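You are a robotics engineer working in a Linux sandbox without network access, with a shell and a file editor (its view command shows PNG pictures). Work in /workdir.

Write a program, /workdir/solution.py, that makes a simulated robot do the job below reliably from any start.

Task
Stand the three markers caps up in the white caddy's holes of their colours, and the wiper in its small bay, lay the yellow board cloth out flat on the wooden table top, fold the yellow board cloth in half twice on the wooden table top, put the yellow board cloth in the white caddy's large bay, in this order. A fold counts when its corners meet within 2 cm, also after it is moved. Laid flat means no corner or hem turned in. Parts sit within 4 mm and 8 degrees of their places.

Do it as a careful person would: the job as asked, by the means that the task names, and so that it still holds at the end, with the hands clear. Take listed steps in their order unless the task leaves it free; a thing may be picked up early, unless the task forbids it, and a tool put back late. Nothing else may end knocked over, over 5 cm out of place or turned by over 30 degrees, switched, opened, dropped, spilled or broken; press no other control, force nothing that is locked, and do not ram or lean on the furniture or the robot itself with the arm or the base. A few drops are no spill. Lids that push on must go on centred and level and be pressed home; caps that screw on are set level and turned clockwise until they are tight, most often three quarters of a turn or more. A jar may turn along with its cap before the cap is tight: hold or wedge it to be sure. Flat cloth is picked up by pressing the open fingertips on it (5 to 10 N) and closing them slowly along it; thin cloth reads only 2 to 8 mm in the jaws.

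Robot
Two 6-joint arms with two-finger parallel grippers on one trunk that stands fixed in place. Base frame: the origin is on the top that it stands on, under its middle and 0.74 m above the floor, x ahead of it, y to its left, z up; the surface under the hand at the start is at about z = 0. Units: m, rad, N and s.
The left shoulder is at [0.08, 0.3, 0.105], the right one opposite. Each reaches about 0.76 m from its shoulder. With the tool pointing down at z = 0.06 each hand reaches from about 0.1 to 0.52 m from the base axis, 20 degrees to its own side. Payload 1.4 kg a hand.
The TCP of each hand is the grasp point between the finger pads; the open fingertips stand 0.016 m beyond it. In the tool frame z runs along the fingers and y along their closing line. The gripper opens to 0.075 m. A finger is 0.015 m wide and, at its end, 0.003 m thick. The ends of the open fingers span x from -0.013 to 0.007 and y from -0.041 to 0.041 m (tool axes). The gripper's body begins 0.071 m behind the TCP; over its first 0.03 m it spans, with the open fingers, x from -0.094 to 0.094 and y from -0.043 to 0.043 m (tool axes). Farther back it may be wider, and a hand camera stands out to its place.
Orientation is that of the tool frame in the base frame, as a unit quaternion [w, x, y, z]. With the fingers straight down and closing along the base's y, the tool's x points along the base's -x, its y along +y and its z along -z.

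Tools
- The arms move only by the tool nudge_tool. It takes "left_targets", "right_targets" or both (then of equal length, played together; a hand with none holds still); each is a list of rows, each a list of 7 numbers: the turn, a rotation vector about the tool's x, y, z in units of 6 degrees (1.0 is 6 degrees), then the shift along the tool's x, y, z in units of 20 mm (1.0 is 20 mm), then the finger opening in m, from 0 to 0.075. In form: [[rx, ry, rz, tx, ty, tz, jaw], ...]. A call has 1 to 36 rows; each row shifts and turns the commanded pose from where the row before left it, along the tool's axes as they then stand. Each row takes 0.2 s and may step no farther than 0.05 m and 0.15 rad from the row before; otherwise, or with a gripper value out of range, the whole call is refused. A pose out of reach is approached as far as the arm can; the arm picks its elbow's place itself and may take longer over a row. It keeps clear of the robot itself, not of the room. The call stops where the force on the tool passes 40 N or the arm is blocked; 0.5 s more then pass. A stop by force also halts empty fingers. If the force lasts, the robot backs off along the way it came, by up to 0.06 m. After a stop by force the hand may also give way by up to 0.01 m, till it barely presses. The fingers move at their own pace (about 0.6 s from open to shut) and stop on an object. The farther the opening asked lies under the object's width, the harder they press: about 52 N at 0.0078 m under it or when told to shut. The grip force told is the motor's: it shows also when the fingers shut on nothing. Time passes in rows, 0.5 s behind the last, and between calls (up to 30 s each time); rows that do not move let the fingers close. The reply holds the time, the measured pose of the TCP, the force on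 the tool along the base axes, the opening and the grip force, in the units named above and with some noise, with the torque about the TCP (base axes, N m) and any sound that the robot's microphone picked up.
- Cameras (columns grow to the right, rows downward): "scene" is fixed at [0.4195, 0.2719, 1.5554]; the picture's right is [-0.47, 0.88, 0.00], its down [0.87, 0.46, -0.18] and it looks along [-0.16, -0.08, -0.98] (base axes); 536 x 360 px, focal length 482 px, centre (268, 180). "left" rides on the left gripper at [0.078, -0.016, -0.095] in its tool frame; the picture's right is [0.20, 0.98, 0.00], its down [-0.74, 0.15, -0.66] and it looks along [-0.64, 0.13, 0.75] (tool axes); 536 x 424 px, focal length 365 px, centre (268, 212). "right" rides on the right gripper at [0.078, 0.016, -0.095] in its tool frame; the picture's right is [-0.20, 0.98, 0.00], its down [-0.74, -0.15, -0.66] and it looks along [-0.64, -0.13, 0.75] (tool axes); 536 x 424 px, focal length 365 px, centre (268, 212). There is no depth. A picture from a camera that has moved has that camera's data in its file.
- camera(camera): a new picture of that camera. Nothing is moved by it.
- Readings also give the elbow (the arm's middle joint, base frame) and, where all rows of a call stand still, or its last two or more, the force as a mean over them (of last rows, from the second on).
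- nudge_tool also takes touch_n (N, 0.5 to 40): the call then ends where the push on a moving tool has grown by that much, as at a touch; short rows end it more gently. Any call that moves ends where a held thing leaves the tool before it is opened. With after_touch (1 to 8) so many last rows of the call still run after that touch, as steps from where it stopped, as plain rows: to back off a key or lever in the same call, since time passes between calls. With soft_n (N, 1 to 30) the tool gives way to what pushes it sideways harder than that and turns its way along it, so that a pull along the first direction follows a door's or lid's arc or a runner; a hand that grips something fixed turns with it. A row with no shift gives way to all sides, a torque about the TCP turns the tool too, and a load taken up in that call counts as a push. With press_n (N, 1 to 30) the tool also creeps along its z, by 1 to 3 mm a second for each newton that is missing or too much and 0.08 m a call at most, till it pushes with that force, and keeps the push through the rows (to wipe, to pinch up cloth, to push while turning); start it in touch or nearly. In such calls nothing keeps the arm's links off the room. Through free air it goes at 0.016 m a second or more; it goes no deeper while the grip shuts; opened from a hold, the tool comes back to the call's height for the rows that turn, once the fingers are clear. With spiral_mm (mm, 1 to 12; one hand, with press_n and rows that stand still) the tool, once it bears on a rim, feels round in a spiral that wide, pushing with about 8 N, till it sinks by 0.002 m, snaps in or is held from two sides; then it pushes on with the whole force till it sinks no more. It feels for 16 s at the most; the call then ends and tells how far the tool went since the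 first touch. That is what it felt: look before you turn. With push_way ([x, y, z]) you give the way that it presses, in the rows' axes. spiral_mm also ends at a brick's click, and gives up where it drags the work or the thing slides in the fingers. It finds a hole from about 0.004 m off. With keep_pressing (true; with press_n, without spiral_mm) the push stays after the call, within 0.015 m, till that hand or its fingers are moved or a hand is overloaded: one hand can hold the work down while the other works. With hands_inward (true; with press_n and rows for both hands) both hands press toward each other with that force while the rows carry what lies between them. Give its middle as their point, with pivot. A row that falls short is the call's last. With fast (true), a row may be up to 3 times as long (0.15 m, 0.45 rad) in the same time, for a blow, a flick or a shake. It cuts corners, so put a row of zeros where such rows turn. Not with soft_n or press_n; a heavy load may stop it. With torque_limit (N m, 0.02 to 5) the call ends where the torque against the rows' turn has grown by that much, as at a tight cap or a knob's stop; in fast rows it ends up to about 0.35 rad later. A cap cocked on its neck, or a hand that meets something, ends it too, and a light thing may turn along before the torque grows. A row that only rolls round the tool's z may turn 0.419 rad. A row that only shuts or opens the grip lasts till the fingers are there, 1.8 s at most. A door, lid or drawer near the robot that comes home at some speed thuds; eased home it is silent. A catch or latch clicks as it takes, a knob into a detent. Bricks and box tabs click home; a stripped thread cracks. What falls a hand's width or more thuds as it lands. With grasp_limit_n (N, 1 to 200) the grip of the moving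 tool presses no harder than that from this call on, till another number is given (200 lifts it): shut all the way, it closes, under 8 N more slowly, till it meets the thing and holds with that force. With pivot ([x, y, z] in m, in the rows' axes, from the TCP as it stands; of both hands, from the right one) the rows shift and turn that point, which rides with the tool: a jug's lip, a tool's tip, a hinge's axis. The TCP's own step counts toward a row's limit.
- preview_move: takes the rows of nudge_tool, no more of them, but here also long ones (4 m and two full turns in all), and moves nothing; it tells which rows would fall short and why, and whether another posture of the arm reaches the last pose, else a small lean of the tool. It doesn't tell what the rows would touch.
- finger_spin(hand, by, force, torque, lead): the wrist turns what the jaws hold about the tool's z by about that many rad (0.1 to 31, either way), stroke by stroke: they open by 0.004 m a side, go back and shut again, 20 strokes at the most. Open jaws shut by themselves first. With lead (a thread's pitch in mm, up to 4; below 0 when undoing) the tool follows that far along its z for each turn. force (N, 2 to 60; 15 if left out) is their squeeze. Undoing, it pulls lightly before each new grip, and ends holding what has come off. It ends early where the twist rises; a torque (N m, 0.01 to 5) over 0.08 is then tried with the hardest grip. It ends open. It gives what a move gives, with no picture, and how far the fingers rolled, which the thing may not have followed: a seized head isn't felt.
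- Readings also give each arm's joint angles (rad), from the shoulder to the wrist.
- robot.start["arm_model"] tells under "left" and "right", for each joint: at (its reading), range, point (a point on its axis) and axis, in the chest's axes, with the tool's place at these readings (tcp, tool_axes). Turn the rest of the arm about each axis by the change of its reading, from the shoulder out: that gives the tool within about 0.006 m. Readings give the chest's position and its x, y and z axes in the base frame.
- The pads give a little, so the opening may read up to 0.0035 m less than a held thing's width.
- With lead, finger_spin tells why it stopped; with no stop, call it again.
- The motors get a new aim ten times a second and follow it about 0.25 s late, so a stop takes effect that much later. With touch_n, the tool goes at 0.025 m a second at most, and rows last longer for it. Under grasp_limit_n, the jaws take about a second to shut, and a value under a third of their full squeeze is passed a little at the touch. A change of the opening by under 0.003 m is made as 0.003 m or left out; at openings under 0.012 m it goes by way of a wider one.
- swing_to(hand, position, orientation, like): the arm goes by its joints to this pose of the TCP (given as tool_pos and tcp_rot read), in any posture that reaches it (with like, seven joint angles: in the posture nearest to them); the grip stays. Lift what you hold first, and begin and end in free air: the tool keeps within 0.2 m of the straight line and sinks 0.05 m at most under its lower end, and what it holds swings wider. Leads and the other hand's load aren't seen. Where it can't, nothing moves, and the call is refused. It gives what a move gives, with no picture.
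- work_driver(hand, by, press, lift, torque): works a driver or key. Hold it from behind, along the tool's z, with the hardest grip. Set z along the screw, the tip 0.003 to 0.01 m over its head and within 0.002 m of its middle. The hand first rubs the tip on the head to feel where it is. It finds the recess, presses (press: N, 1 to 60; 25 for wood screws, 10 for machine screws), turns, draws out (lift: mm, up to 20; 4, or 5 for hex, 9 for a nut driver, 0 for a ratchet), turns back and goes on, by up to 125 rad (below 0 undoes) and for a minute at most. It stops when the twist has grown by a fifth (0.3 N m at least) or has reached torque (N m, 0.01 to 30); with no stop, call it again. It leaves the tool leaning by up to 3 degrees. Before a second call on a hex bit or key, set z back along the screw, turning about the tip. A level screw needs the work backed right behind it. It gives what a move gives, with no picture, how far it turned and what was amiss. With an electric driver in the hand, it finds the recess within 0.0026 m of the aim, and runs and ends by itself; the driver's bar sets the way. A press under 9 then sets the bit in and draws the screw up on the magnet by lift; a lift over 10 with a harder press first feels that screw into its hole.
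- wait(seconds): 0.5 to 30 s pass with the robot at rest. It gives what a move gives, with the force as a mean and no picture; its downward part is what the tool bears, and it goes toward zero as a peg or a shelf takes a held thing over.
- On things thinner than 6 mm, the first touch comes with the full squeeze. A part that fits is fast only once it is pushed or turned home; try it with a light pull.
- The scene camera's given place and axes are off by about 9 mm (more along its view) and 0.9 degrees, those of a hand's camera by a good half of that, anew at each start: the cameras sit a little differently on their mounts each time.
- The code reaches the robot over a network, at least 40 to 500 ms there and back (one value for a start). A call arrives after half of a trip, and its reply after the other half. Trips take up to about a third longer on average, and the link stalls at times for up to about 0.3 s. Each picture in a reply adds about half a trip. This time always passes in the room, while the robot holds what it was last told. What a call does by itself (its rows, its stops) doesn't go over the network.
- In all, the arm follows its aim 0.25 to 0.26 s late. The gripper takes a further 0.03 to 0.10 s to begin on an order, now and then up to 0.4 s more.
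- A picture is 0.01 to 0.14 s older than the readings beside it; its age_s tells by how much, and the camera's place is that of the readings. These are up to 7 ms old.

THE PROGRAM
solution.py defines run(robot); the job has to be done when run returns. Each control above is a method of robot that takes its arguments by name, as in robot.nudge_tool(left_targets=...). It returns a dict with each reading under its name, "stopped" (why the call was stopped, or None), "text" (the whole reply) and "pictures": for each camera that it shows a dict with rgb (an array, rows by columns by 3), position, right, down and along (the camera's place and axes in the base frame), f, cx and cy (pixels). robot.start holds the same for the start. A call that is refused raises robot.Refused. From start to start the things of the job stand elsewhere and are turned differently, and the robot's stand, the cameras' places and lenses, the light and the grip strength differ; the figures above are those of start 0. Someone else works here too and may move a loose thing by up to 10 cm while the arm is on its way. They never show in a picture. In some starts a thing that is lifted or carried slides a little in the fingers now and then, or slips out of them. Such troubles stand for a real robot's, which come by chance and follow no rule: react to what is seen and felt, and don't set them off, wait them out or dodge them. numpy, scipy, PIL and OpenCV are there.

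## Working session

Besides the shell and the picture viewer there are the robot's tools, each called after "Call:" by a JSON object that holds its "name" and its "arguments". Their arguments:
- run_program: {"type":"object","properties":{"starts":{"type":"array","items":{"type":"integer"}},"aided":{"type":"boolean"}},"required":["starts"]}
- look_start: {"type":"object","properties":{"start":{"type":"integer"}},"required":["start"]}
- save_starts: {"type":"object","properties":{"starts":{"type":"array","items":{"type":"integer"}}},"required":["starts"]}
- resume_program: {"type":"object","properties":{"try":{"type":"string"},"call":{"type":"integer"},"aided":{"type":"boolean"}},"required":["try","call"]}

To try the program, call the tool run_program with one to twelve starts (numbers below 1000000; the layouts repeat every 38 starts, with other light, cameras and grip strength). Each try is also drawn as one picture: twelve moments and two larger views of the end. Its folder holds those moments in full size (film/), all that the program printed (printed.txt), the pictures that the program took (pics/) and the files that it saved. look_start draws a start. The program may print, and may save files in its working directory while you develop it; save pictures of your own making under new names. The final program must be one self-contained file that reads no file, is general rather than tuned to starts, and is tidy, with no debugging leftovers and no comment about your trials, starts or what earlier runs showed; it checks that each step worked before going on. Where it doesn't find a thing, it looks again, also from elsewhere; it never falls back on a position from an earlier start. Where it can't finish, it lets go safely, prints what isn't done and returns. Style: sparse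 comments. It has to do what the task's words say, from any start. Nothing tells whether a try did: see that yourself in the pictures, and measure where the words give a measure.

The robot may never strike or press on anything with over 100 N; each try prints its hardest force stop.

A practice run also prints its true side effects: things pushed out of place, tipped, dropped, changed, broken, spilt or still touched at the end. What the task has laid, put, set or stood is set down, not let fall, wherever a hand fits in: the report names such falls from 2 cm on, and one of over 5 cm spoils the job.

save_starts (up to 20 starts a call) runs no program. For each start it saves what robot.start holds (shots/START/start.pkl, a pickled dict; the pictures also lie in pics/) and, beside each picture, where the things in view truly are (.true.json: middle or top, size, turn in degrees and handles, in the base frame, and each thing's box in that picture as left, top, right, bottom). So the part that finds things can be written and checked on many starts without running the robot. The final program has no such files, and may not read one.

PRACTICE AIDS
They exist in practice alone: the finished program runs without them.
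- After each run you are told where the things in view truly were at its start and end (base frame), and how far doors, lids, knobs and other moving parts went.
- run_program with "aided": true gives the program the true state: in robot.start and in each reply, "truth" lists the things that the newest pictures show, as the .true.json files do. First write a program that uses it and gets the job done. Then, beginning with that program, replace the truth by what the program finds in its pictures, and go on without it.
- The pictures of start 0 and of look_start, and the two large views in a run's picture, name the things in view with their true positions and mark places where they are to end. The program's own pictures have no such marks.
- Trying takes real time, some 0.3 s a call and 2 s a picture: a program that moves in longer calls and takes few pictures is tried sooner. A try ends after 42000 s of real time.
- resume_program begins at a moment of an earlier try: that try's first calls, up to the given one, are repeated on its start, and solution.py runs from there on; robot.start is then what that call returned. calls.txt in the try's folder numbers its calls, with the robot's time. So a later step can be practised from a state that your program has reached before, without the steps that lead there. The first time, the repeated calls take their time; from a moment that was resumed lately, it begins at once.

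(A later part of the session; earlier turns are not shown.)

```bash
cd /workdir; cat dev/src/a_base.py dev/src/b_motion.py dev/src/h_outline.py dev/src/k_main.py
```

```text
"""Tidies markers, a wiper and a board cloth into a caddy with a two-armed robot."""
from contextlib import suppress
from copy import copy
from functools import partial
from itertools import product

import cv2
import numpy as np
from scipy import ndimage
from scipy.optimize import least_squares
from scipy.spatial.transform import Rotation

UP = np.array([0.0, 0.0, 1.0])
DOWN = np.diag([-1.0, 1.0, -1.0])
JOINTS = [0, 1, 3, 4, 5, 6]
JAW_OPEN = 0.075
TIP = 0.016
rad = np.radians


class Failed(Exception):
    """A step could not be done."""


class Setback(Failed):
    """Something went amiss that another try may mend."""


def rot(vector):
    return cv2.Rodrigues(np.array(vector, float))[0]


def rotvec(matrix):
    return Rotation.from_matrix(matrix).as_rotvec()


def nearest_rotation(matrix):
    u, _, v = np.linalg.svd(matrix)
    return u @ v


def unit(vector):
    return np.asarray(vector, float) / (np.linalg.norm(vector) + 1e-12)


def distance(a, b):
    return float(np.linalg.norm(np.subtract(a, b)))


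def wrap(angle, period=2 * np.pi):
    return (angle + period / 2) % period - period / 2


def bearing(vector):
    return float(np.arctan2(vector[1], vector[0]))


def heading(angle):
    return np.array([np.cos(angle), np.sin(angle), 0.0])


def at_height(point, z):
    return np.array([point[0], point[1], z], float)


def frame(position, axes):
    pose = np.eye(4)
    pose[:3, :3], pose[:3, 3] = axes, position
    return pose


def flat_frame(x, y, yaw, z=0.0):
    return frame([x, y, z], rot(yaw * UP))


def twist(vector):
    return frame(vector[3:6], rot(vector[:3]))


def inverse(pose):
    return frame(-pose[:3, :3].T @ pose[:3, 3], pose[:3, :3].T)


def apply(pose, points):
    return np.asarray(points, float) @ pose[:3, :3].T + pose[:3, 3]


def shifted(pose, shift):
    return frame(pose[:3, 3] + shift, pose[:3, :3])


def blend(a, b, share):
    turn = rotvec(a[:3, :3].T @ b[:3, :3])
    return frame(a[:3, 3] + share * (b[:3, 3] - a[:3, 3]), a[:3, :3] @ rot(share * turn))


def pointing(position, yaw, lean=0.0):
    """Tool pose with the fingers down, leaning forward along yaw; the jaws close across yaw."""
    return frame(position, rot(yaw * UP) @ rot([0, -lean, 0]) @ DOWN)


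class Camera:
    def __init__(self, pose, picture):
        self.pose, self.f = pose, picture["f"]
        self.centre = np.array([picture["cx"], picture["cy"]]) - 0.5
        self.position = pose[:3, 3]

    def project(self, points):
        local = (np.asarray(points, float) - self.position) @ self.pose[:3, :3]
        return local[..., :2] / np.maximum(local[..., 2:], 1e-3) * self.f + self.centre

    def on_plane(self, pixels, z):
        flat = (np.asarray(pixels, float) - self.centre) / self.f
        rays = np.concatenate([flat, np.ones_like(flat[..., :1])], -1) @ self.pose[:3, :3].T
        return self.position + rays * (z - self.position[2]) / np.minimum(rays[..., 2:], -1e-3)


def given_pose(picture):
    axes = np.array([picture["right"], picture["down"], picture["along"]]).T
    return frame(picture["position"], nearest_rotation(axes))


class Arm:
    """Kinematics of one arm. Its offsets (six of the joints, three of the base) and its camera mount get calibrated."""

    def __init__(self, side, start):
        model, chest = start["arm_model"][side], np.array(start["chest position"])
        self.side = side
        self.at = np.array(model["at"])[JOINTS]
        self.limits = np.array(model["range"])[JOINTS]
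        self.points = np.array(model["point"])[JOINTS] + chest
        self.axes = np.array([unit(a) for a in np.array(model["axis"])[JOINTS]])
        self.home = frame(model["tcp"] + chest, nearest_rotation(np.array(model["tool_axes"]).T))
        self.base = at_height(self.points[0], 0.0)
        self.offsets = np.zeros(9)
        self.jaw = start[side + "_width"]
        self.load = np.zeros((0, 3))
        self.read(start)
        self.given_mount = inverse(self.read_pose) @ given_pose(start["pictures"][side])
        self.mount = self.given_mount

    def read(self, reply):
        w, x, y, z = reply[self.side + "_tcp_rot"]
        self.read_pose = frame(reply[self.side + "_tool_pos"], Rotation.from_quat([x, y, z, w]).as_matrix())
        self.joints = np.array(reply[self.side + "_joint angles"])[JOINTS]
        self.width = reply[self.side + "_width"]

    def links(self, joints, offsets):
        pose, points, axes = frame(offsets[6:], np.eye(3)), [], []
        for point, axis, angle in zip(self.points, self.axes, joints + offsets[:6] - self.at):
            points.append(apply(pose, point))
            axes.append(pose[:3, :3] @ axis)
            turn = rot(axis * angle)
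            pose = pose @ frame(point - turn @ point, turn)
        return pose @ self.home, np.array(points), np.array(axes)

    def forward(self, joints):
        """The tool's pose as it is read at these joint readings."""
        return self.links(joints, np.zeros(9))[0]

    def true_pose(self, joints):
        return self.links(joints, self.offsets)[0]

    def skeleton(self, joints):
        """Points along the links, the hand and its camera."""
        pose, points, _ = self.links(joints, self.offsets)
        bends = np.r_[points, apply(pose, [[0, 0, -0.1], [0.1, 0, -0.11], [0, 0, -0.09], [0, 0, -0.02]])]
        return np.concatenate([np.linspace(a, b, int(distance(a, b) / 0.025) + 2) for a, b in zip(bends, bends[1:])])

    def correction(self, joints, offsets=None):
        return self.links(joints, self.offsets if offsets is None else offsets)[0] @ inverse(self.forward(joints))

    @property
    def pose(self):
        return self.correction(self.joints) @ self.read_pose

    @property
    def position(self):
        return self.pose[:3, 3]

    def solve(self, goal, seed=None, margin=0.02):
        """Joint readings that put the true tool at the goal, or None."""
        if seed is None:
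            toward = bearing(goal[:3, 3] - self.base) * self.axes[0, 2]
            seed = [toward, 0.5, 1.4, 1.2, 1.57, 0.0]
        joints, sizes = np.array(seed, float), [np.inf] * 4
        for _ in range(40):
            pose, points, axes = self.links(joints, self.offsets)
            error = np.r_[goal[:3, 3] - pose[:3, 3], 0.3 * rotvec(goal[:3, :3] @ pose[:3, :3].T)]
            sizes.append(np.linalg.norm(error))
            if sizes[-1] < 1e-4:
                return joints
            if sizes[-1] > 0.9 * sizes[-5]:
                break
            jacobian = np.c_[np.cross(axes, pose[:3, 3] - points), 0.3 * axes].T
            step = np.linalg.solve(jacobian.T @ jacobian + 2e-5 * np.eye(6), jacobian.T @ error)
            step *= min(1.0, 0.5 / np.abs(step).max())
            joints = np.clip(joints + step, self.limits[:, 0] + margin, self.limits[:, 1] - margin)
        return None

    def within_reach(self, goal, seed=None, margin=0.05):
        """The goal, leaning away from the arm's base (or back) by as little as it takes to reach it."""
        across = np.cross(unit(at_height(goal[:3, 3], 0.0) - self.base), UP)
        for lean in rad([0, 4, 8, 12, 16, 20, -8, 25, 30, -16, 36, 42, 50, 60, 70]):
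            pose = frame(goal[:3, 3], rot(across * lean) @ goal[:3, :3])
            if self.solve(pose, seed, margin) is not None:
                return pose
        raise Setback(f"the {self.side} hand cannot reach {np.round(goal[:3, 3], 2)}")

    def trace(self, poses, joints):
        """Joint readings along straight lines through the poses."""
        route, count = [], 4 if len(poses) < 5 else 1
        for a, b in zip(poses, poses[1:]):
            for k in range(count):
                joints = self.solve(blend(a, b, (k + 1) / count), joints, margin=-0.03)
                if joints is None:
                    raise Setback(f"the {self.side} hand cannot reach {np.round(b[:3, 3], 2)}")
                route.append(joints)
        return route


CLUTTER_TOP, ARM_GAP = 0.095, 0.125
PARK = {"left": rad(45), "right": rad(5)}
HAND_POINTS = np.array([(x, y * side, z) for side in (-1, 1) for x, y, z in (
    (0, 0.04, TIP), (-0.094, 0.043, -0.071), (0.1, 0.043, -0.071), (0.11, 0.03, -0.11), (-0.04, 0.04, -0.18))])


def as_rows(poses, jaws):
    steps = [inverse(a) @ b for a, b in zip(poses, poses[1:])]
    return [np.r_[rotvec(step[:3, :3]) / rad(6), step[:3, 3] / 0.02, min(jaw, JAW_OPEN)].tolist() for step, jaw in zip(steps, jaws)]


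class Body:
    """Moves the arms through true poses and keeps their readings."""

    def __init__(self, robot):
        self.robot = robot
        self.left, self.right = Arm("left", robot.start), Arm("right", robot.start)
        self.reply = robot.start
        self.posts = []

    def call(self, tool, **arguments):
        reply = getattr(self.robot, tool)(**arguments)
        if "clock" in reply:
            self.reply = reply
            self.left.read(reply)
            self.right.read(reply)
        return reply

    def play(self, paths, openings=None, **options):
        """Runs paths of read poses, one row a pose. Returns why it stopped early, or None."""
        rows = {}
        for arm, path in paths.items():
            jaws = [arm.jaw] * len(path) if openings is None else arm.jaw * np.array(openings)
            rows[arm.side + "_targets"], arm.jaw = as_rows([arm.read_pose] + path, jaws), jaws[-1]
        for first in range(0, len(next(iter(rows.values()))), 36):
            stopped = self.call("nudge_tool", **{k: v[first:first + 36] for k, v in rows.items()}, **options)["stopped"]
            if stopped:
                return stopped
        return None

    def follow(self, routes, speed, spin=0.66, **options):
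        """Runs equally long lists of joint readings together, in rows that start and end softly."""
        curves = {arm: [arm.read_pose] + [arm.forward(joints) for joints in route] for arm, route in routes.items()}
        cost = np.max([[max(distance(a[:3, 3], b[:3, 3]) / speed, np.linalg.norm(rotvec(a[:3, :3].T @ b[:3, :3])) / spin, 1e-6)
                        for a, b in zip(curve, curve[1:])] for curve in curves.values()], 0)
        times = np.r_[0, np.cumsum(cost)]
        count = int(np.ceil(times[-1] / 0.2))
        weights = np.ones(count + 1 if count > 1 else 1)
        weights[[0, -1]] = 0.5
        marks = np.interp(np.cumsum(weights) / weights.sum() * times[-1], times, np.arange(len(times)))
        indices = np.minimum(marks.astype(int), len(cost) - 1)
        stopped = self.play({arm: [blend(curve[i], curve[i + 1], m - i) for i, m in zip(indices, marks)]
                             for arm, curve in curves.items()}, **options)
        if not stopped and max(distance(arm.read_pose[:3, 3], curve[-1][:3, 3]) for arm, curve in curves.items()) > 0.035:
            return "the arm fell short"
        return stopped

    def glide(self, routes, speed=0.15, **options):
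        """Straight lines through the true poses of each arm's route."""
        return self.follow({arm: arm.trace([arm.pose] + route, arm.joints) for arm, route in routes.items()}, speed, **options)

    def go(self, arm, *route, speed=0.15, **options):
        return self.glide({arm: list(route)}, speed, **options)

    def allows(self, arm, route):
        """Whether the hand can follow the route, with room to spare toward its base."""
        route = [shifted(pose, 0.008 * unit(arm.base - at_height(pose[:3, 3], 0))) for pose in route]
        try:
            poses = [arm.forward(joints) for joints in arm.trace([arm.pose] + route, arm.joints)]
        except Setback:
            return False
        rows = as_rows([arm.read_pose] + poses, [arm.jaw] * len(poses))
        return "short" not in self.robot.preview_move(**{arm.side + "_targets": rows})["text"]

    def miss(self, arm, goal):
        """How far, seen from above, the load or else the TCP is from where the goal would have it."""
        points = arm.load if len(arm.load) else np.zeros((1, 3))
        return np.linalg.norm((apply(arm.pose, points) - apply(goal, points))[:, :2], axis=1).max()

    def settle(self, arm, goal, tolerance=0.001, tries=4):
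        """Friction holds each joint back, but by the same amount whenever it comes from the same side."""
        route = arm.trace([arm.pose, goal, shifted(goal, -0.01 * UP)], arm.joints)
        joints, side = route[3], np.sign(route[-1] - route[3])
        if np.abs(joints - arm.joints).max() > 0.06:
            self.follow({arm: route[:3] + [joints - 0.02 * side]}, 0.1)
        for _ in range(tries):
            self.play({arm: [arm.forward(joints - back * side) for back in (0.018, 0.018, 0.011, 0.005, 0)]})
            if self.miss(arm, goal) < tolerance and abs(arm.position[2] - goal[2, 3]) < 0.003:
                break

    def grip(self, jaws, rows=1, **options):
        for arm, jaw in jaws.items():
            arm.jaw = jaw
        return self.play({arm: [arm.read_pose] * rows for arm in jaws}, **options)

    def gap(self, left, right):
        """The distance between the arms at these joint readings."""
        return np.linalg.norm(self.left.skeleton(left)[:, None] - self.right.skeleton(right), axis=2).min()

    def headroom(self, arm, joints):
        """How far the hand and its load are above whatever may stand on the table."""
        points = apply(arm.true_pose(joints), np.r_[HAND_POINTS, arm.load])
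        tops = np.full(len(points), CLUTTER_TOP)
        for post in self.posts:
            tops = np.maximum(tops, post[2] + np.minimum(0.015, 0.15 - 1.4 * np.linalg.norm(points[:, :2] - post[:2], axis=1)))
        return float((points[:, 2] - tops).min())

    def rise(self, arm, joints):
        """Joint readings on the way straight up from these ones until the hand is clear."""
        route, start = [joints], arm.true_pose(joints)
        for height in np.arange(0.015, 0.2, 0.015):
            if self.headroom(arm, route[-1]) > 0:
                break
            pose = arm.within_reach(shifted(start, UP * height), route[-1], margin=0.0)
            route.append(arm.solve(pose, route[-1], margin=0.0))
        return route

    def passage(self, arm, start, goal):
        """Joint readings that lead up from the start, over everything and down to the goal."""
        up, down = self.rise(arm, start), self.rise(arm, goal)[::-1]
        shares = np.linspace(0, 1, 21)[1:-1, None]
        for hump in np.arange(0, 0.8, 0.05):
            over = up[-1] + shares * (down[0] - up[-1]) - hump * np.sin(np.pi * shares) * np.eye(6)[1]
            if min(self.headroom(arm, joints) for joints in over) > -0.005:
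                break
        return up[1:] + list(over) + down

    def rehearse(self, legs):
        """The routes for these goals in turn, and how near they bring the arms to each other."""
        now, plan, gaps = {arm: arm.joints for arm in (self.left, self.right)}, [], []
        for leg in legs:
            routes = {arm: self.passage(arm, now[arm], goal) for arm, goal in leg.items()}
            longest = max(map(len, routes.values()))
            plan.append({arm: route + route[-1:] * (longest - len(route)) for arm, route in routes.items()})
            for k in range(longest):
                now.update({arm: route[k] for arm, route in plan[-1].items()})
                gaps.append(self.gap(*now.values()))
        return min(gaps), plan

    def parking(self, arm):
        return arm.solve(pointing(arm.base + 0.2 * heading(PARK[arm.side]) + 0.14 * UP, PARK[arm.side], 0.2))

    def travel(self, goals, speed=0.22):
        """Takes each arm to a pose or to joint readings, from free air to free air. An empty hand gives way."""
        goals = {arm: goal if np.ndim(goal) == 1 else arm.solve(goal) for arm, goal in goals.items()}
        if any(goal is None for goal in goals.values()):
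            raise Setback("a place is out of reach")
        singly = [{arm: goal} for arm, goal in goals.items()]
        orders = [[goals]] + [singly, singly[::-1]] * (len(goals) > 1)
        orders += [[{arm: self.parking(arm)}] + sorted(singly, key=lambda leg: arm in leg)
                   for arm in (self.right, self.left) if arm.jaw > 0 and list(goals) != [arm]]
        for _ in range(3):
            plans = []
            for legs in orders:
                plans.append(self.rehearse(legs))
                if plans[-1][0] > min(ARM_GAP, self.gap(self.left.joints, self.right.joints) - 0.005):
                    break
            stopped = None
            for routes in max(plans, key=lambda plan: plan[0])[1]:
                stopped = stopped or self.follow(routes, speed)
            if not stopped:
                return
        raise Setback(f"an arm was stopped on its way: {stopped}")

    def park(self, *arms):
        for arm in arms:
            arm.jaw = JAW_OPEN
        self.travel({arm: self.parking(arm) for arm in arms})


CLOTH_SIDE = 0.295
TABLE = Plan((-0.05, 0.65), (-0.3, 0.9), 0.002)


def top_view(views, colours, z):
    """How like the colours each cell of the table is, and how far off the nearest camera that saw it was."""
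    total, weights = 0, 1e-9
    for view in views:
        eye = view.camera.position
        weight = (TABLE.draw(view, view.clear, z) > 0.99) / ((TABLE.x - eye[0]) ** 2 + (TABLE.y - eye[1]) ** 2 + eye[2] ** 2) ** 4
        total = total + weight * TABLE.draw(view, np.max([view.likeness(colour) for colour in colours], 0), z)
        weights = weights + weight
    return total / weights, np.float32(weights ** -0.125)


class Corner:
    """A corner of the cloth's outline: its tip, the ways along its edges and into it, and its angle."""

    def __init__(self, tip, first, second):
        self.tip, self.edges, self.inward = tip, (first, second), unit(first + second)
        self.angle = float(np.arccos(np.clip(first @ second, -1, 1)))


class Outline:
    """The cloth's outline on the table, pieced together from views."""

    def __init__(self, views, z=0.002):
        yellow, ranges = top_view(views, ["yellow"], z)
        mask = cv2.morphologyEx(np.uint8(yellow > 0.5), cv2.MORPH_OPEN, np.ones((2, 2), np.uint8))
        contours = cv2.findContours(cv2.morphologyEx(mask, cv2.MORPH_CLOSE, np.ones((7, 7), np.uint8)),
                                    cv2.RETR_EXTERNAL, cv2.CHAIN_APPROX_NONE)[0]
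        cells = max(contours, key=cv2.contourArea)[:, 0] if contours else np.zeros((1, 2), np.int32)
        self.share = cv2.contourArea(cells) * (TABLE.step / CLOTH_SIDE) ** 2
        self.found = self.share > 0.015
        cells = ndimage.gaussian_filter1d(cells.astype(float), 1.0, axis=0, mode="wrap")
        closed = np.r_[cells, cells[:1]]
        lengths = np.r_[0, np.cumsum(np.linalg.norm(np.diff(closed, axis=0), axis=1))]
        cells = np.stack([np.interp(np.arange(0, lengths[-1] + 1e-6, 1.0), lengths, column) for column in closed.T], 1)
        self.points = np.c_[TABLE.to_table(cells), np.zeros(len(cells))]
        self.ranges = sample(cv2.dilate(ranges, np.ones((5, 5), np.uint8)), cells, 10.0)
        self.seen = self.ranges < 2

    def corner(self, index, reach=0.04):
        steps = np.arange(3, int(reach / TABLE.step))
        edges = []
        for sign in (-1, 1):
            points = self.points[(index + sign * steps) % len(self.points)]
            way = np.linalg.svd(points - points.mean(0), full_matrices=False)[2][0]
            edges.append(way * np.sign(way @ (points[-1] - points[0])))
        return Corner(self.points[index], *edges)

    def tip(self, way, near=None, radius=0.04):
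        """The corner that reaches farthest this way, or None if that is not in sight or not near."""
        gaps = np.zeros(len(self.points)) if near is None else np.linalg.norm(self.points[:, :2] - near[:2], axis=1)
        index = int(np.argmax(self.points @ way - 10 * (gaps > radius)))
        if self.found and gaps[index] < radius - 0.005 and self.seen[np.arange(index - 4, index + 5) % len(gaps)].all():
            return self.corner(index)
        return None

    def edge(self, near, inward, radius=0.025):
        """Where the outline crosses the line that runs inward through this point, or None."""
        offsets = self.points[self.seen] - at_height(near, 0)
        along = offsets[(np.abs(offsets @ np.cross(UP, inward)) < 0.012) & (np.abs(offsets @ inward) < radius)] @ inward
        return at_height(near, 0) + inward * np.median(along) if self.found and len(along) > 2 else None

    def quad(self, ahead):
        """The four outermost corners, for sides that run about along and across this way."""
        angle = rad(cv2.minAreaRect(np.float32(self.points[:, :2] * 1000))[2])
        ahead = heading(bearing(ahead) + wrap(angle - bearing(ahead), np.pi / 2))
        return Quad(self, [int(np.argmax(self.points @ (x * ahead + y * np.cross(UP, ahead))))
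                           for x, y in ((-1, 1), (-1, -1), (1, -1), (1, 1))])


def cloth_middle(view):
    outline = Outline([view])
    return outline.points.mean(0) if outline.share > 0.06 else None


class Quad:
    """Corners: near left, near right, far right, far left. Side k runs from corner k to the next one."""

    def __init__(self, outline, indices):
        self.share, self.corners = outline.share, outline.points[indices]
        self.middle = self.corners.mean(0)
        sides = np.roll(self.corners, -1, 0) - self.corners
        self.lengths = np.linalg.norm(sides, axis=1)
        self.along = sides / (self.lengths[:, None] + 1e-9)
        self.inward = np.cross(UP, self.along)
        self.ahead = unit(self.inward[0] - self.inward[2])
        self.skews = np.abs(np.arcsin((self.along * np.roll(self.along, 1, 0)).sum(1).clip(-1, 1)))
        depths = np.abs(((outline.points[:, None] - self.corners) * self.inward).sum(2))
        self.dents = np.array([depths[depths.argmin(1) == k, k].max(initial=0) for k in range(4)])

    def on_side(self, k, inset):
        """The point of side k that is this far from its first corner or, below zero, from its second one."""
        return self.corners[(k + (inset < 0)) % 4] + self.along[k] * inset

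    def measures(self, depth, width, slack, dent):
        """Whether it is a rectangle of this size."""
        return (np.abs(self.lengths - [width, depth, width, depth]).max() < slack and self.dents.max() < dent
                and self.skews.max() < rad(10))


def run(robot):
    bench = Bench(robot)
    parts, cloth = Parts(bench), Cloth(bench)
    steps = {"standing the markers in their holes": lambda: [parts.stand_marker(colour) for colour in bench.hole_colours[::-1]],
             "putting the wiper in its bay": parts.stow_wiper,
             "spreading, folding and stowing the cloth": cloth.put_away}
    try:
        bench.survey()
        for name in list(steps):
            steps[name]()
            del steps[name]
    except (Failed, robot.Refused) as error:
        print(f"Stopped: {error}. Not done: {'; '.join(steps)}.")
        with suppress(Failed, robot.Refused):
            parts.put_back()
            cloth.set_down()
    with suppress(Failed, robot.Refused):
        bench.body.park(bench.left, bench.right)
```

```bash
cd /workdir; cat dev/dbg.py dev/dbgc.py dev/exp_s1.py dev/sum.py dev/lg.sh dev/tops.py dev/show.py dev/ed.py dev/build.sh; ls runs | tail -15
```

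```text
import pickle, traceback, time
np.set_printoptions(linewidth=200, suppress=True, precision=4)
LOG = open('log.txt', 'w'); COUNT = dict(call=0, pic=0)
def log(*a): print(*a, file=LOG, flush=True)
_call = Body.call
def call(self, tool, **k):
    r = _call(self, tool, **k); COUNT['call'] += 1
    if tool == 'camera':
        COUNT['pic'] += 1; self.truth = r.get('truth'); log(COUNT['call'], 'camera', k['camera'])
    else:
        arms = [a for a in (self.left, self.right) if a.side + '_targets' in k]
        log(COUNT['call'], 't%.1f' % r['clock'], *[f"{a.side[0]}{len(k[a.side+'_targets'])} {(a.position*1000).round(1)} w{a.width*1000:.1f} g{r[a.side+'_grasp_force']:.0f} f{r[a.side+'_wrist_force'][2]:.0f} roll{np.degrees(a.pose[2,1]):.1f}" for a in arms], {n: v for n, v in k.items() if 'targets' not in n} or '', (r['stopped'] or '')[:70], '|'.join(l for l in r['text'].splitlines() if 'sound' in l or 'short' in l))
    return r
Body.call = call
_look = Bench.look
VIEWS = []
def look(self, arm=None):
    v = _look(self, arm); v.n = COUNT['call']; v.fits = []
    VIEWS.append(dict(n=v.n, picture=v.picture, side=arm and arm.side, reply={k: x for k, x in self.body.reply.items() if k != 'pictures'}, camera=v.camera.pose, mount=arm and arm.mount, offsets=arm and arm.offsets, truth=self.body.truth, fits=v.fits, cast=self.casts['scene' if arm is None else arm.side]))
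    return v
Bench.look = look
QUIET = []
def quiet(f):
    def g(view, *a, **k):
        QUIET.append(1); r = f(view, *a, **k); QUIET.pop()
        if not QUIET: note(view, r)
        return r
    return g
def note(v, f):
    v.fits.append((f.model.__name__, f.camera.pose, f.pose, f.share))
    log('   fit', v.n, f.model.__name__, '%.2f' % f.share, f.count, (f.pose[:3, 3] * 1000).round(1), np.degrees(rotvec(f.pose[:3, :3])).round(1))
fit_caddy, held_marker = quiet(fit_caddy), quiet(held_marker)
_fit = Fit.__init__
def fit_init(self, sights, model, guess, spread, stages, pivot=None):
    _fit(self, sights, model, guess, spread, stages, pivot)
    v, c = sights[0]; self.model, self.camera = model, c
    if model is not ring_edges and hasattr(v, 'fits') and not QUIET:
        note(v, self)
Fit.__init__ = fit_init
_solve = Calibration.solve
def cal_solve(self):
    m = _solve(self); log('   cal', m.round(1), [np.degrees(a.offsets[:6]).round(1).tolist() for a in self.arms], (self.caddy[:3, 3] * 1000).round(1), len(self.tips)); return m
Calibration.solve = cal_solve
_miss = Body.miss
def miss(self, arm, goal):
    m = _miss(self, arm, goal); log('   miss %.1f dz %.1f' % (m * 1000, (arm.position[2] - goal[2, 3]) * 1000)); return m
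Body.miss = miss
def save_state(bench, name='state.pkl'):
    robot, views = bench.body.robot, bench.views
    bench.body.robot = None; bench.views = []
    pickle.dump(dict(call=COUNT['call'], casts=bench.casts, caddy=bench.caddy, colours=bench.hole_colours, posts=bench.body.posts, arms={a.side: vars(a) for a in (bench.left, bench.right)}), open(name, 'wb'))
    bench.body.robot, bench.views = robot, views
def guarded(f):
    def run(robot):
        try: f(robot)
        except Exception: print(traceback.format_exc()[-900:]); log(traceback.format_exc())
        pickle.dump(VIEWS, open('views.pkl', 'wb'))
    return run
def restore(robot, run, name='state.pkl'):
    S = pickle.load(open(f'/workdir/runs/{run}/{name}', 'rb')); now = robot.start
    first = pickle.load(open(f'/workdir/runs/{run}/start.pkl', 'rb')); pickle.dump(first, open('start.pkl', 'wb'))
    class Old: start = first
    bench = Bench(Old); bench.body.robot = robot
    for a in (bench.left, bench.right): vars(a).update(S['arms'][a.side]); a.offsets = np.r_[a.offsets, 0, 0, 0][:9]
    bench.casts, bench.caddy, bench.hole_colours, bench.body.posts = S['casts'], S['caddy'], S['colours'], S['posts']
    bench.body.call('wait', seconds=0.5); COUNT['call'] = S['call']; COUNT['call'] += 1
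    return bench
def restore3(robot):
    bench = restore(robot, '011_start3'); c = pickle.load(open('/workdir/dev/cal3.pkl', 'rb'))
    for a, (o, m) in zip((bench.left, bench.right), c): a.offsets, a.mount = np.r_[o, 0, 0, 0], m
    bench.caddy = c[2]; bench.body.posts = [at_height(p, 0.139) for p in apply(c[2], HOLES)]
    bench.casts['right'] = pickle.load(open('/workdir/runs/013_start3/views.pkl', 'rb'))[0]['cast']
    return bench
def T(bench, tag=''):
    t = [t for t in bench.body.truth or [] if 'cloth' in t['name']]
    log('  TRUTH', tag, t and [(np.array(t[0]['own_corners']) * 1000).astype(int).tolist(), t[0]['lies_open'], t[0]['top_z']])

def S(bench, tag=''):
    v = bench.look(); T(bench, tag); return v
def desc(c):
    return None if c is None else ((c.tip * 1000).astype(int)[:2], 'in', int(np.degrees(bearing(c.inward))), 'angle', int(np.degrees(c.angle)))
def again(robot, run, name='state.pkl'):
    return restore(robot, run, name)
def variant():
    import fcntl
    with open('/workdir/dev/queue.txt', 'r+') as f:
        fcntl.flock(f, fcntl.LOCK_EX); lines = f.read().splitlines(); f.seek(0); f.truncate(); f.write('\n'.join(lines[1:]))
    log('VARIANT', lines[0], time.strftime('%H:%M:%S')); return eval('dict(%s)' % lines[0])
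def mm(x): return (np.array(x) * 1000).round().astype(int).tolist()
def spy(cls, name, before=None, after=None):
    f = getattr(cls, name)
    def g(self, *a, **k):
        if before: before(self, *a, **k)
        try: r = f(self, *a, **k)
        except Failed as e:
            if not hasattr(e, 'told'): e.told = 1; log('  !!', name, e)
            raise
        if after: after(self, r, *a, **k)
        return r
    setattr(cls, name, g)
def stage(name):
    def before(self, *a, **k):
        log('==', name, 'call', COUNT['call'], time.strftime('%H:%M:%S'))
        save_state(self.bench, 'state%d.pkl' % COUNT['call'])
        pickle.dump((name, getattr(self, 'spot', 0), getattr(self, 'table_edge', 0), [(type(x).__name__, vars(x)) if hasattr(x, '__dict__') else (None, x) for x in a if name != 'lay']), open('stage%d.pkl' % COUNT['call'], 'wb'))
    return before
for _n in ('unfurl', 'take_hem', 'lay', 'fold_once', 'fold_again', 'stow', 'set_down'): spy(Cloth, _n, stage(_n))
spy(Cloth, 'find_spot', None, lambda s, r: log('  spot', mm(s.spot), s.table_edge))
spy(Cloth, 'fold_over', None, lambda s, r, *a: log('  met', mm(r)))
def told_quad(s, q, *a): log('  quad %.2f' % q.share, mm(q.corners[:, :2]), mm(q.lengths), 'dents', mm(q.dents), np.degrees(q.skews).astype(int))
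spy(Outline, 'quad', None, told_quad)
spy(Hands, 'measure', None, lambda s, o, *a: (T(s.bench, 'measured'), log('  share %.2f' % o.share)))
spy(Hands, 'find_tip', None, lambda s, c, *a: (T(s.bench, 'tip'), log('  tip', desc(c))))
spy(Grasp, 'in_sight', None, lambda s, p, *a: log('  sight', mm(s.point), p is not None and mm(p - s.point)))
_crossing = crossing
def crossing(rays):
    r = _crossing(rays); log('  crossing', mm(r[0]), mm(r[1])); return r
spy(Hands, 'catch', None, lambda s, r, arm, *a: (s.bench.look(arm), T(s.bench, 'caught')))
spy(Hands, 'pinch', None, lambda s, r, grasps, *a, **k: ([s.bench.look(arm) for arm in grasps], T(s.bench, 'closed')) if PEEK else None)
spy(Hands, 'carry', None, lambda s, r, routes, *a: S(s.bench, 'high') if PEEK and max(tips_of(arm)[2] for arm in routes) > 0.25 else None); spy(Cloth, 'fold_again')
PEEK = True
for _n in ('pick_marker', 'move_marker', 'press_home', 'insert_marker', 'pick_wiper', 'seat_wiper', 'put_back'): spy(Parts, _n, stage(_n))
for _n in ('marker_stands', 'wiper_sits'): spy(Parts, _n, None, lambda s, r, *a: log('  check', r))
spy(Bench, 'survey'); spy(Bench, 'search'); spy(Cloth, 'put_away', stage('put_away'))
_init = Bench.__init__
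def bench_init(self, robot):
    _init(self, robot)
    if robot.start['clock'] < 0.01: pickle.dump(robot.start, open('start.pkl', 'wb'))
Bench.__init__ = bench_init
def resume(robot, run, call):
    bench = restore(robot, run, 'state%d.pkl' % call); name, spot, edge, a = pickle.load(open(f'/workdir/runs/{run}/stage{call}.pkl', 'rb'))
    cloth = Cloth(bench); cloth.spot, cloth.table_edge = spot, edge
    def thaw(kind, x):
        if kind is None: return x
        o = object.__new__(globals()[kind]); vars(o).update(x); return o
    return cloth, [thaw(*x) for x in a]
import random, os
random.seed(os.urandom(8))
def draw_variant():
    c = random.choice
    V.update(press=c([4, 7]), rows=c([1, 4]), inset=c([0.018, 0.018, 0.03, 0.045]), depth=(c([.012, .016, .02, .024]), c([.012, .016, .02, .024])), tilt=(c([0, 4, 8]), c([0, 4, 8])), taut=c([0.0, 0.008]))
_take_hem = Cloth.take_hem
def take_hem(self, quad, side):
    draw_variant(); log('VARIANT', dict(V, side=side))
    return _take_hem(self, quad, side)
Cloth.take_hem = take_hem
_is_flat = Cloth.is_flat
LAYS = []
_lay = Cloth.lay
def lay(self, *a):
    _lay(self, *a); LAYS.append(1); V.update(press=7, rows=1)
Cloth.lay = lay
def is_flat(self, quad):
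    log('  flat?', _is_flat(self, quad), 'handy?', self.is_handy(quad))
    return (len(LAYS) >= 5 or self.body.reply['clock'] > 560) and quad.measures(CLOTH_SIDE, CLOTH_SIDE, 0.035, 0.025)
Cloth.is_flat = is_flat
_measure = Hands.measure
def measure(self, *a):
    if self.body.reply['clock'] > 760: raise Failed('time')
    return _measure(self, *a)
Hands.measure = measure
run = guarded(run)
# one line per cloth event of each start of a run
import sys,re,glob
for d in sorted(glob.glob(f'/workdir/runs/{sys.argv[1]}_start*'),key=lambda s:int(s.split('start')[1])):
    if len(sys.argv)>2 and d.split('start')[1] not in sys.argv[2:]: continue
    out=[]; on=False; t=0
    for l in open(d+'/log.txt'):
        m=re.match(r'\d+ t([\d.]+)',l)
        if m: t=float(m[1])
        if l.startswith('== put_away'): on=True; out.append('t%d'%t)
        if not on:
            if '!!' in l: out.append('!'+l.split('!!')[1].strip()[:34])
            if l.startswith('== move_marker'): out.append('move')
            continue
        if l.startswith('=='): w=l.split(); out.append(f'{w[1]}@{w[3]}') if w[1] not in('put_away',) else None
        elif '!!' in l: out.append('!'+l.split('!!')[1].strip()[:38])
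        elif 'TRUTH measured' in l:
            m=re.search(r'\]\], ([\d.]+),',l); out.append('[%s]'%(m[1] if m else '?'))
    print(d.split('start')[1],' '.join(out))
#!/bin/bash
# lg.sh [run] [grep -v pattern]: short log
cd /workdir; date; R=${1:-$(ls runs | tail -1)}; R=$(ls runs | grep "^$R" | head -1); echo $R
grep -v "camera${2:+\|$2}" runs/$R/log.txt | sed 's/{.press_n.*}/press/; s/\.[0-9]\]/]/g; s/\. / /g; s/  */ /g; s/, /,/g' | cut -c1-${W:-170}
# tops.py run scale [first last]: top views of each "measured"/"tip" moment, true corners marked
import sys,re,glob; sys.path.insert(0,'dev'); from show import *; import show
def moments(run):
    ns=[]; out=[]
    for l in open(f'runs/{run}/log.txt'):
        m=re.match(r'(\d+) camera (left|right)',l)
        if m: ns.append(int(m[1]))
        if l.startswith('==') or 'sight' in l or 'TRUTH closed' in l: ns=[]
        m=re.match(r'\s*TRUTH (measured|tip) (.*)',l)
        if m and ns: out.append((m[1],ns,eval(m[2]))); ns=[]
    return out
def picture(run,kind,ns,t,scale,box=(0.08,0.56,-0.1,0.46)):
    im,o=top(run,ns,box,scale)
    for k,c in enumerate(t[0] if t else []):
        p=(int((box[3]-c[1]/1000)/TABLE.step*scale),int((box[1]-c[0]/1000)/TABLE.step*scale)); cv2.circle(im,p,3,(255,0,255),1); cv2.putText(im,'%d z%d'%(k,c[2]),(p[0]+4,p[1]),0,0.35,(255,255,255),1)
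    cv2.putText(im,f'{run[:3]}s{run.split("start")[1]} {kind} {ns[0]}-{ns[-1]} {t and t[1]}',(2,12),0,0.42,(255,255,255),1); return im
if __name__=='__main__':
    scale=float(sys.argv[1]); ims=[]
    import functools; show.load=functools.lru_cache(1)(show.load)
    for a in sys.argv[2:]:
        r,*rng=a.split(':'); run=sorted(glob.glob(f'runs/{r}*'))[0][5:]; lo,hi=map(int,rng[0].split('-')) if rng else (0,9999)
        ims+=[picture(run,k,ns,t,scale) for k,ns,t in moments(run) if lo<=ns[-1]<=hi and (len(rng)<2 or k[0]==rng[1])]
    tile(ims,width=1700)
# usage: show.py run scale n1 n2 ...   (call numbers of pictures; overlays the last fit of each model)
import sys,pickle; sys.path.insert(0,'dev'); import lib; from lib import *; from ov import tile
def load(run): return {v['n']:v for v in pickle.load(open(f'runs/{run}/views.pkl','rb'))}
def mkview(run,v,arms={}):
    if v['side'] is None: return View(v['picture'],None,v['cast'])
    A=Arm(v['side'],pickle.load(open(f'runs/{run}/start.pkl','rb'))); A.read(v['reply']); A.offsets=np.r_[v['offsets'],0,0,0][:9]; A.mount=v['mount']
    return View(v['picture'],A,v['cast'])
def draw(v,scale,fits=None):
    rgb=v['picture']['rgb']; g=min(2.0,200/np.percentile(rgb,98))
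    im=cv2.resize(np.clip(rgb*g,0,255).astype(np.uint8),None,fx=scale,fy=scale,interpolation=cv2.INTER_CUBIC if scale>1 else cv2.INTER_AREA)
    for name,cp,pose,share in {f[0]:f for f in (v['fits'] if fits is None else fits)}.values():
        cam=Camera(cp,v['picture'])
        for p in cam.project(apply(pose,getattr(lib,name)(apply(inverse(pose),cam.position))[0])):
            cv2.circle(im,tuple(np.round((p+0.5)*scale-0.5).astype(int).tolist()),1,(255,0,255),-1)
    cv2.putText(im,str(v['n']),(4,16),0,0.5,(255,255,255),1); return im
if __name__=='__main__':
    V=load(sys.argv[1]); tile([draw(V[int(n)],float(sys.argv[2])) for n in sys.argv[3:]],width=1620)
def top(run, ns, box=(0.05,0.55,-0.1,0.55), scale=2, z=0.002):
    V=load(run); vs=[mkview(run,V[n]) for n in ns]; o=Outline(vs,z); tot=0; W=1e-9
    for v in vs:
        e=v.camera.position; w=(TABLE.draw(v,v.clear,z)>0.99)/((TABLE.x-e[0])**2+(TABLE.y-e[1])**2+e[2]**2)**4
        tot=tot+w[...,None]*TABLE.draw(v,v.picture['rgb'],z); W=W+w
    im=cv2.resize(np.clip(tot/W[...,None]*1.2,0,255).astype(np.uint8),None,fx=scale,fy=scale)
    for p,s in zip(TABLE.to_cells(o.points),o.seen): cv2.circle(im,tuple(np.round((p+.5)*scale-.5).astype(int).tolist()),0,(0,255,0) if s else (255,0,0),-1)
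    a,b=(TABLE.to_cells([[box[0],box[2]],[box[1],box[3]]])*scale).astype(int)
    return np.ascontiguousarray(im[a[1]:b[1],a[0]:b[0]].transpose(1,0,2)[::-1,::-1]),o
def path(p): return '/workdir/dev/' + (p if p.endswith('.py') else 'src/' + p + '.py')
def sub(p,a,b):
    p=path(p); s=open(p).read(); assert s.count(a)==1,(p,a,s.count(a)); open(p,'w').write(s.replace(a,b))
def between(p,a,b,new):
    p=path(p); s=open(p).read(); assert s.count(a)==1,(p,a,s.count(a)); i=s.index(a); j=s.index(b,i) if b else len(s); open(p,'w').write(s[:i]+new+s[j:])
#!/bin/bash
cd /workdir
cat dev/src/*.py > dev/lib.py
if [ -n "$1" ]; then cat dev/lib.py "${@/#/dev/}" > solution.py; else cp dev/lib.py solution.py; fi
python3 -m py_compile solution.py
050_start20
050_start9
051_start15
052_start21
052_start22
052_start23
052_start24
052_start25
052_start26
052_start27
052_start28
052_start29
052_start30
052_start31
052_start32
```

```bash
cd /workdir; python3 dev/sum.py 052
```

```text
21 !pick_marker a thing has moved t232 [0.29] unfurl@125 !catch the hanging corner was not caugh set_down@147 [0.23] unfurl@160 !pinch the cloth has moved set_down@163 [0.23] unfurl@171 !pinch the cloth has moved set_down@174 [0.24] unfurl@182 !carry stopped in row 3 (left hand): th set_down@203 [0.26] unfurl@213 lay@250 [0.54] unfurl@267 !catch the hanging corner was not caugh set_down@289 [0.18] unfurl@300 !catch the hanging corner was not caugh set_down@330 !carry the arm fell short [0.23] unfurl@344 !carry the cloth slipped out set_down@363 [0.17] unfurl@376 !carry stopped in row 3 (right hand): t set_down@397 !put_away time put_back@400 set_down@401
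22 !pick_marker a thing has moved !pick_marker a thing has moved t261 [0.29] unfurl@158 !catch the hanging corner was not caugh set_down@180 [0.2] unfurl@189 lay@226 [0.47] unfurl@241 lay@279 [0.85] take_hem@294 !pinch the left hand cannot reach the c set_down@294 [0.85] take_hem@306 !take_hem the fingers closed on nothing set_down@331 [0.88] take_hem@345 lay@354 [0.86] take_hem@365 !take_hem the fingers closed on nothing set_down@392 [0.91] take_hem@402 !pinch the left hand cannot reach the c set_down@402 [0.91] take_hem@410 lay@419 [0.89] fold_once@430 take_hem@430 !put_away time put_back@445 set_down@446
23 move !pick_wiper the wiper has moved t249 [0.29] unfurl@164 !carry stopped in row 3 (right hand): t set_down@185 [0.3] unfurl@198 !pinch the left hand cannot reach the c set_down@199 [0.35] unfurl@217 !pinch the cloth has moved set_down@220 !search the cloth was not found put_back@278 set_down@279
24 t196 [0.29] unfurl@131 !catch the hanging corner was not caugh set_down@153 [0.24] unfurl@164 !pinch the cloth has moved set_down@167 [0.24] unfurl@175 !catch the hanging corner was not caugh set_down@197 !carry the arm fell short [0.19] unfurl@212 lay@250 [0.59] unfurl@267 !carry the arm fell short set_down@296 [0.28] unfurl@306 !carry stopped in row 3 (right hand): t set_down@327 [0.31] unfurl@338 !catch the hanging corner was not caugh set_down@360 [0.22] unfurl@371 lay@417 !carry the cloth slipped out set_down@418 !carry the arm fell short [0.21] unfurl@430 lay@468 [0.81] take_hem@485 !take_hem the fingers closed on nothing set_down@508 !put_away time put_back@510 set_down@511
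25 !seat_wiper the wiper did not go in t256 [0.29] unfurl@175 !catch the hanging corner was not caugh set_down@197 [0.24] unfurl@209 lay@251 [0.84] take_hem@264 !pinch the left hand cannot reach the c set_down@264 [0.84] take_hem@275 !take_hem the fingers closed on nothing set_down@303 [0.9] take_hem@315 lay@324 [0.95] take_hem@338 lay@354 [0.98] take_hem@373 !pinch the right hand cannot reach the  set_down@373 [0.98] fold_once@383 take_hem@383 [0.6] unfurl@408 !carry the cloth slipped out set_down@429 [0.39] unfurl@439 !carry stopped in row 3 (right hand): t set_down@460 [0.27] unfurl@471 lay@515 !put_away time put_back@520 set_down@521
26 t187 [0.29] unfurl@124 !carry stopped in row 3 (right hand): t set_down@145 [0.32] unfurl@158 lay@190 [0.84] take_hem@205 lay@221 !carry the cloth slipped out set_down@222 [0.4] unfurl@234 !pinch the left hand cannot reach [0.53 set_down@237 [0.4] unfurl@245 !pinch the cloth has moved set_down@255 [0.41] unfurl@263 lay@299 [0.3] unfurl@316 !catch the hanging corner was not caugh set_down@338 [0.24] unfurl@348 !carry stopped in row 3 (right hand): t set_down@369 [0.29] unfurl@378 !catch the hanging corner was not caugh set_down@400 [0.16] unfurl@411 lay@445 [0.52] unfurl@458 lay@490 !put_away time put_back@495 set_down@496
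27 t181 [0.29] unfurl@111 !carry the cloth slipped out set_down@131 !measure an arm was stopped on its way: set_down@138 [0.29] unfurl@147 !catch the right hand cannot reach [0.5 set_down@163 !carry the arm fell short !measure an arm was stopped on its way: set_down@172 [0.39] unfurl@183 !catch the hanging corner was not caugh set_down@217 !carry the arm fell short [0.21] unfurl@229 lay@261 !carry the cloth slipped out set_down@262 !carry the arm fell short [0.35] unfurl@277 !carry the arm fell short set_down@306 [0.37] unfurl@320 !catch the hanging corner was not caugh set_down@342 [0.26] unfurl@351 !catch the hanging corner was not caugh set_down@385 [0.2] unfurl@395 !pinch the cloth has moved set_down@398 [0.2] unfurl@406 !pinch the cloth has moved set_down@409 [0.2] unfurl@417 !catch the hanging corner was not caugh set_down@439 [0.13] unfurl@452 !pinch the cloth has moved set_down@462 [0.14] unfurl@470 !pinch the cloth has moved set_down@473 [0.14] unfurl@481 lay@515 !put_away time put_back@521 set_down@522 !carry the left hand cannot reach [0.17
28 move !pick_marker a thing has moved t294 [0.29] unfurl@163 lay@195 [0.81] take_hem@210 lay@234 [0.99] take_hem@250 !pinch the right hand cannot reach [ 0. set_down@268 [0.99] take_hem@281 lay@290 [1.0] fold_once@308 take_hem@308 !take_hem the fingers closed on nothing set_down@331 [1.0] fold_once@345 take_hem@345 [0.53] fold_again@365 [0.28] stow@387 [0.29]
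29 !pick_marker a thing has moved !seat_wiper the wiper did not go in !seat_wiper the wiper did not go in t366 [0.29] unfurl@231 !catch the hanging corner was not caugh set_down@265 !carry the arm fell short [0.3] unfurl@279 !catch the hanging corner was not caugh set_down@313 !carry the arm fell short [0.2] unfurl@326 !pinch the cloth has moved set_down@329 [0.2] unfurl@337 !pinch the cloth has moved set_down@340 [0.2] unfurl@348 lay@382 [0.93] take_hem@402 !take_hem the fingers closed on nothing set_down@429 [0.97] fold_once@443 take_hem@443 !put_away time put_back@467 set_down@468
30 t226 [0.29] unfurl@139 lay@175 [0.81] take_hem@190 lay@214 [0.98] take_hem@230 lay@246 [0.98] take_hem@262 lay@271 [1.0] take_hem@284 lay@293 [1.0] fold_once@310 take_hem@310 [0.5] fold_again@330 !fold_again only one layer was caught set_down@338 [0.5] fold_again@346 [0.26] stow@364 [0.26]
31 move !seat_wiper the wiper did not go in !seat_wiper the wiper did not go in !seat_wiper the wiper did not go in t459 [0.29] unfurl@292 lay@344 [0.42] unfurl@355 lay@397 [0.71] take_hem@415 !take_hem the fingers closed on nothing set_down@439 [0.71] take_hem@453 lay@462 !put_away time put_back@467 set_down@468
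32 !seat_wiper the wiper did not go in !seat_wiper the wiper did not go in t335 [0.29] unfurl@227 lay@259 [0.82] take_hem@278 lay@288 [1.0] take_hem@304 !pinch the right hand cannot reach the  set_down@304 [1.0] take_hem@319 !pinch the cloth has moved set_down@330 [0.99] take_hem@343 lay@352 [0.98] fold_once@369 take_hem@369 [0.57] unfurl@391 lay@427 [0.97] take_hem@445 !take_hem the fingers closed on nothing set_down@472 !put_away time put_back@474 set_down@475
```

```bash
cd /workdir; ls runs/052_start21 | head -60; nproc; free -g
```

```text
calls.txt
film
film.png
log.txt
pics
printed.txt
solution.py
stage108.pkl
stage115.pkl
stage125.pkl
stage147.pkl
stage160.pkl
stage163.pkl
stage171.pkl
stage174.pkl
stage182.pkl
stage203.pkl
stage213.pkl
stage250.pkl
stage267.pkl
stage27.pkl
stage289.pkl
stage300.pkl
stage330.pkl
stage34.pkl
stage344.pkl
stage363.pkl
stage376.pkl
stage397.pkl
stage400.pkl
stage401.pkl
stage48.pkl
stage50.pkl
stage52.pkl
stage63.pkl
stage73.pkl
stage80.pkl
stage91.pkl
stage99.pkl
start.pkl
state108.pkl
state115.pkl
state125.pkl
state147.pkl
state160.pkl
state163.pkl
state171.pkl
state174.pkl
state182.pkl
state203.pkl
state213.pkl
state250.pkl
state267.pkl
state27.pkl
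state289.pkl
state300.pkl
state330.pkl
state34.pkl
state344.pkl
state363.pkl
2
               total        used        free      shared  buff/cache   available
Mem:               3           0           3           0           0           3
Swap:              0           0           0
```

```bash
cd /workdir; grep -h -B8 "carry stopped in row 3" runs/052_start23/log.txt runs/052_start26/log.txt | cut -c1-260 | head -40; sed -n '183,185p' runs/052_start23/calls.txt | cut -c1-400
```

```text
179 t289.8 r5 [274.5  94.8 248.2] w74.9 g0 f-1 roll-1.0   
180 t291.7 r6 [305.  153.7 230.4] w74.9 g0 f-1 roll0.1   
181 t293.9 r4 [306.  154.4 232.6] w15.9 g54 f0 roll0.4   
182 camera right
  TRUTH caught [[[325, 126, 297], [302, 161, 218], [387, 136, 397], [320, 159, 564]], 0.1, 0.589]
183 t298.1 l14 [573.2 289.9 340.6] w2.1 g57 f2 roll-2.4 r14 [520.8  19.  304.8] w15.3 g52 f-2 roll-28.0   
184 t299.6 l3 [579.1 301.5 348.6] w2.1 g57 f4 roll-0.5 r3 [526.   21.6 296.5] w15.3 g52 f-11 roll-28.2   
185 t301.4 l3 [568.1 284.  359.2] w1.8 g57 f0 roll-4.7 r3 [519.9  23.  296.2] w15.3 g51 f-2 roll-27.6  stopped in row 3 (right hand): the arm was blocked; the commanded pose 
  !! carry stopped in row 3 (right hand): the arm was blocked; the commanded pose is now the measured one
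--
139 t223.6 r5 [332.6  79.5 212.4] w75.1 g0 f1 roll-0.4   
140 t225.4 r6 [368.  134.9 203.7] w75.1 g0 f0 roll-0.1   
141 t232.9 r4 [370.2 136.  204.5] w25.2 g51 f2 roll0.1   
142 camera right
  TRUTH caught [[[289, 166, 297], [388, 163, 203], [300, 68, 361], [323, 91, 570]], 0.14, 0.584]
143 t236.6 l14 [583.4 299.1 339.6] w1.9 g51 f-0 roll-1.7 r14 [525.   13.1 304.1] w21.8 g50 f2 roll-27.5   
144 t237.8 l3 [587.4 310.2 357.5] w2.2 g51 f7 roll0.7 r3 [528.3   9.5 304.8] w21.5 g49 f-11 roll-27.4   
145 t239.8 l3 [581.8 301.8 351.6] w1.9 g51 f-2 roll-3.3 r3 [528.2  18.6 290.9] w21.1 g47 f-3 roll-26.3  stopped in row 3 (right hand): the arm was blocked; the commanded pose 
  !! carry stopped in row 3 (right hand): the arm was blocked; the commanded pose is now the measured one
--
363 t572.1 r5 [322.3 111.8 314.2] w74.7 g0 f1 roll-0.2   
364 t573.9 r6 [358.4 171.6 293.6] w74.7 g0 f-1 roll0.0   
365 t577.4 r4 [359.  173.  294.9] w16.6 g48 f-0 roll0.1   
366 camera right
  TRUTH caught [[[305, 131, 410], [350, 70, 497], [341, 148, 321], [362, 201, 296]], 0.13, 0.583]
367 t581.3 l14 [559.2 273.7 352.3] w3.0 g51 f2 roll-3.3 r14 [530.9  48.9 302.1] w16.3 g47 f-7 roll-28.5   left hand out of reach, approached as far as the arm can: row 14 (row 14: the arm can't take that pose from this posture; short by 0.01 m and 0.017 rad)
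368 t582.7 l3 [580.  275.2 351.2] w3.0 g51 f2 roll-2.6 r3 [535.   47.8 296.5] w16.6 g47 f-7 roll-28.5   
369 t584.6 l3 [568.9 260.  352.3] w3.0 g51 f-4 roll-5.9 r3 [531.   50.4 280.7] w16.6 g47 f-1 roll-27.2  stopped in row 3 (right hand): the arm was blocked; the commanded pose 
  !! carry stopped in row 3 (right hand): the arm was blocked; the commanded pose is now the measured one
183 289.8 s nudge_tool
184 291.7 s nudge_tool
185 293.9 s nudge_tool
```

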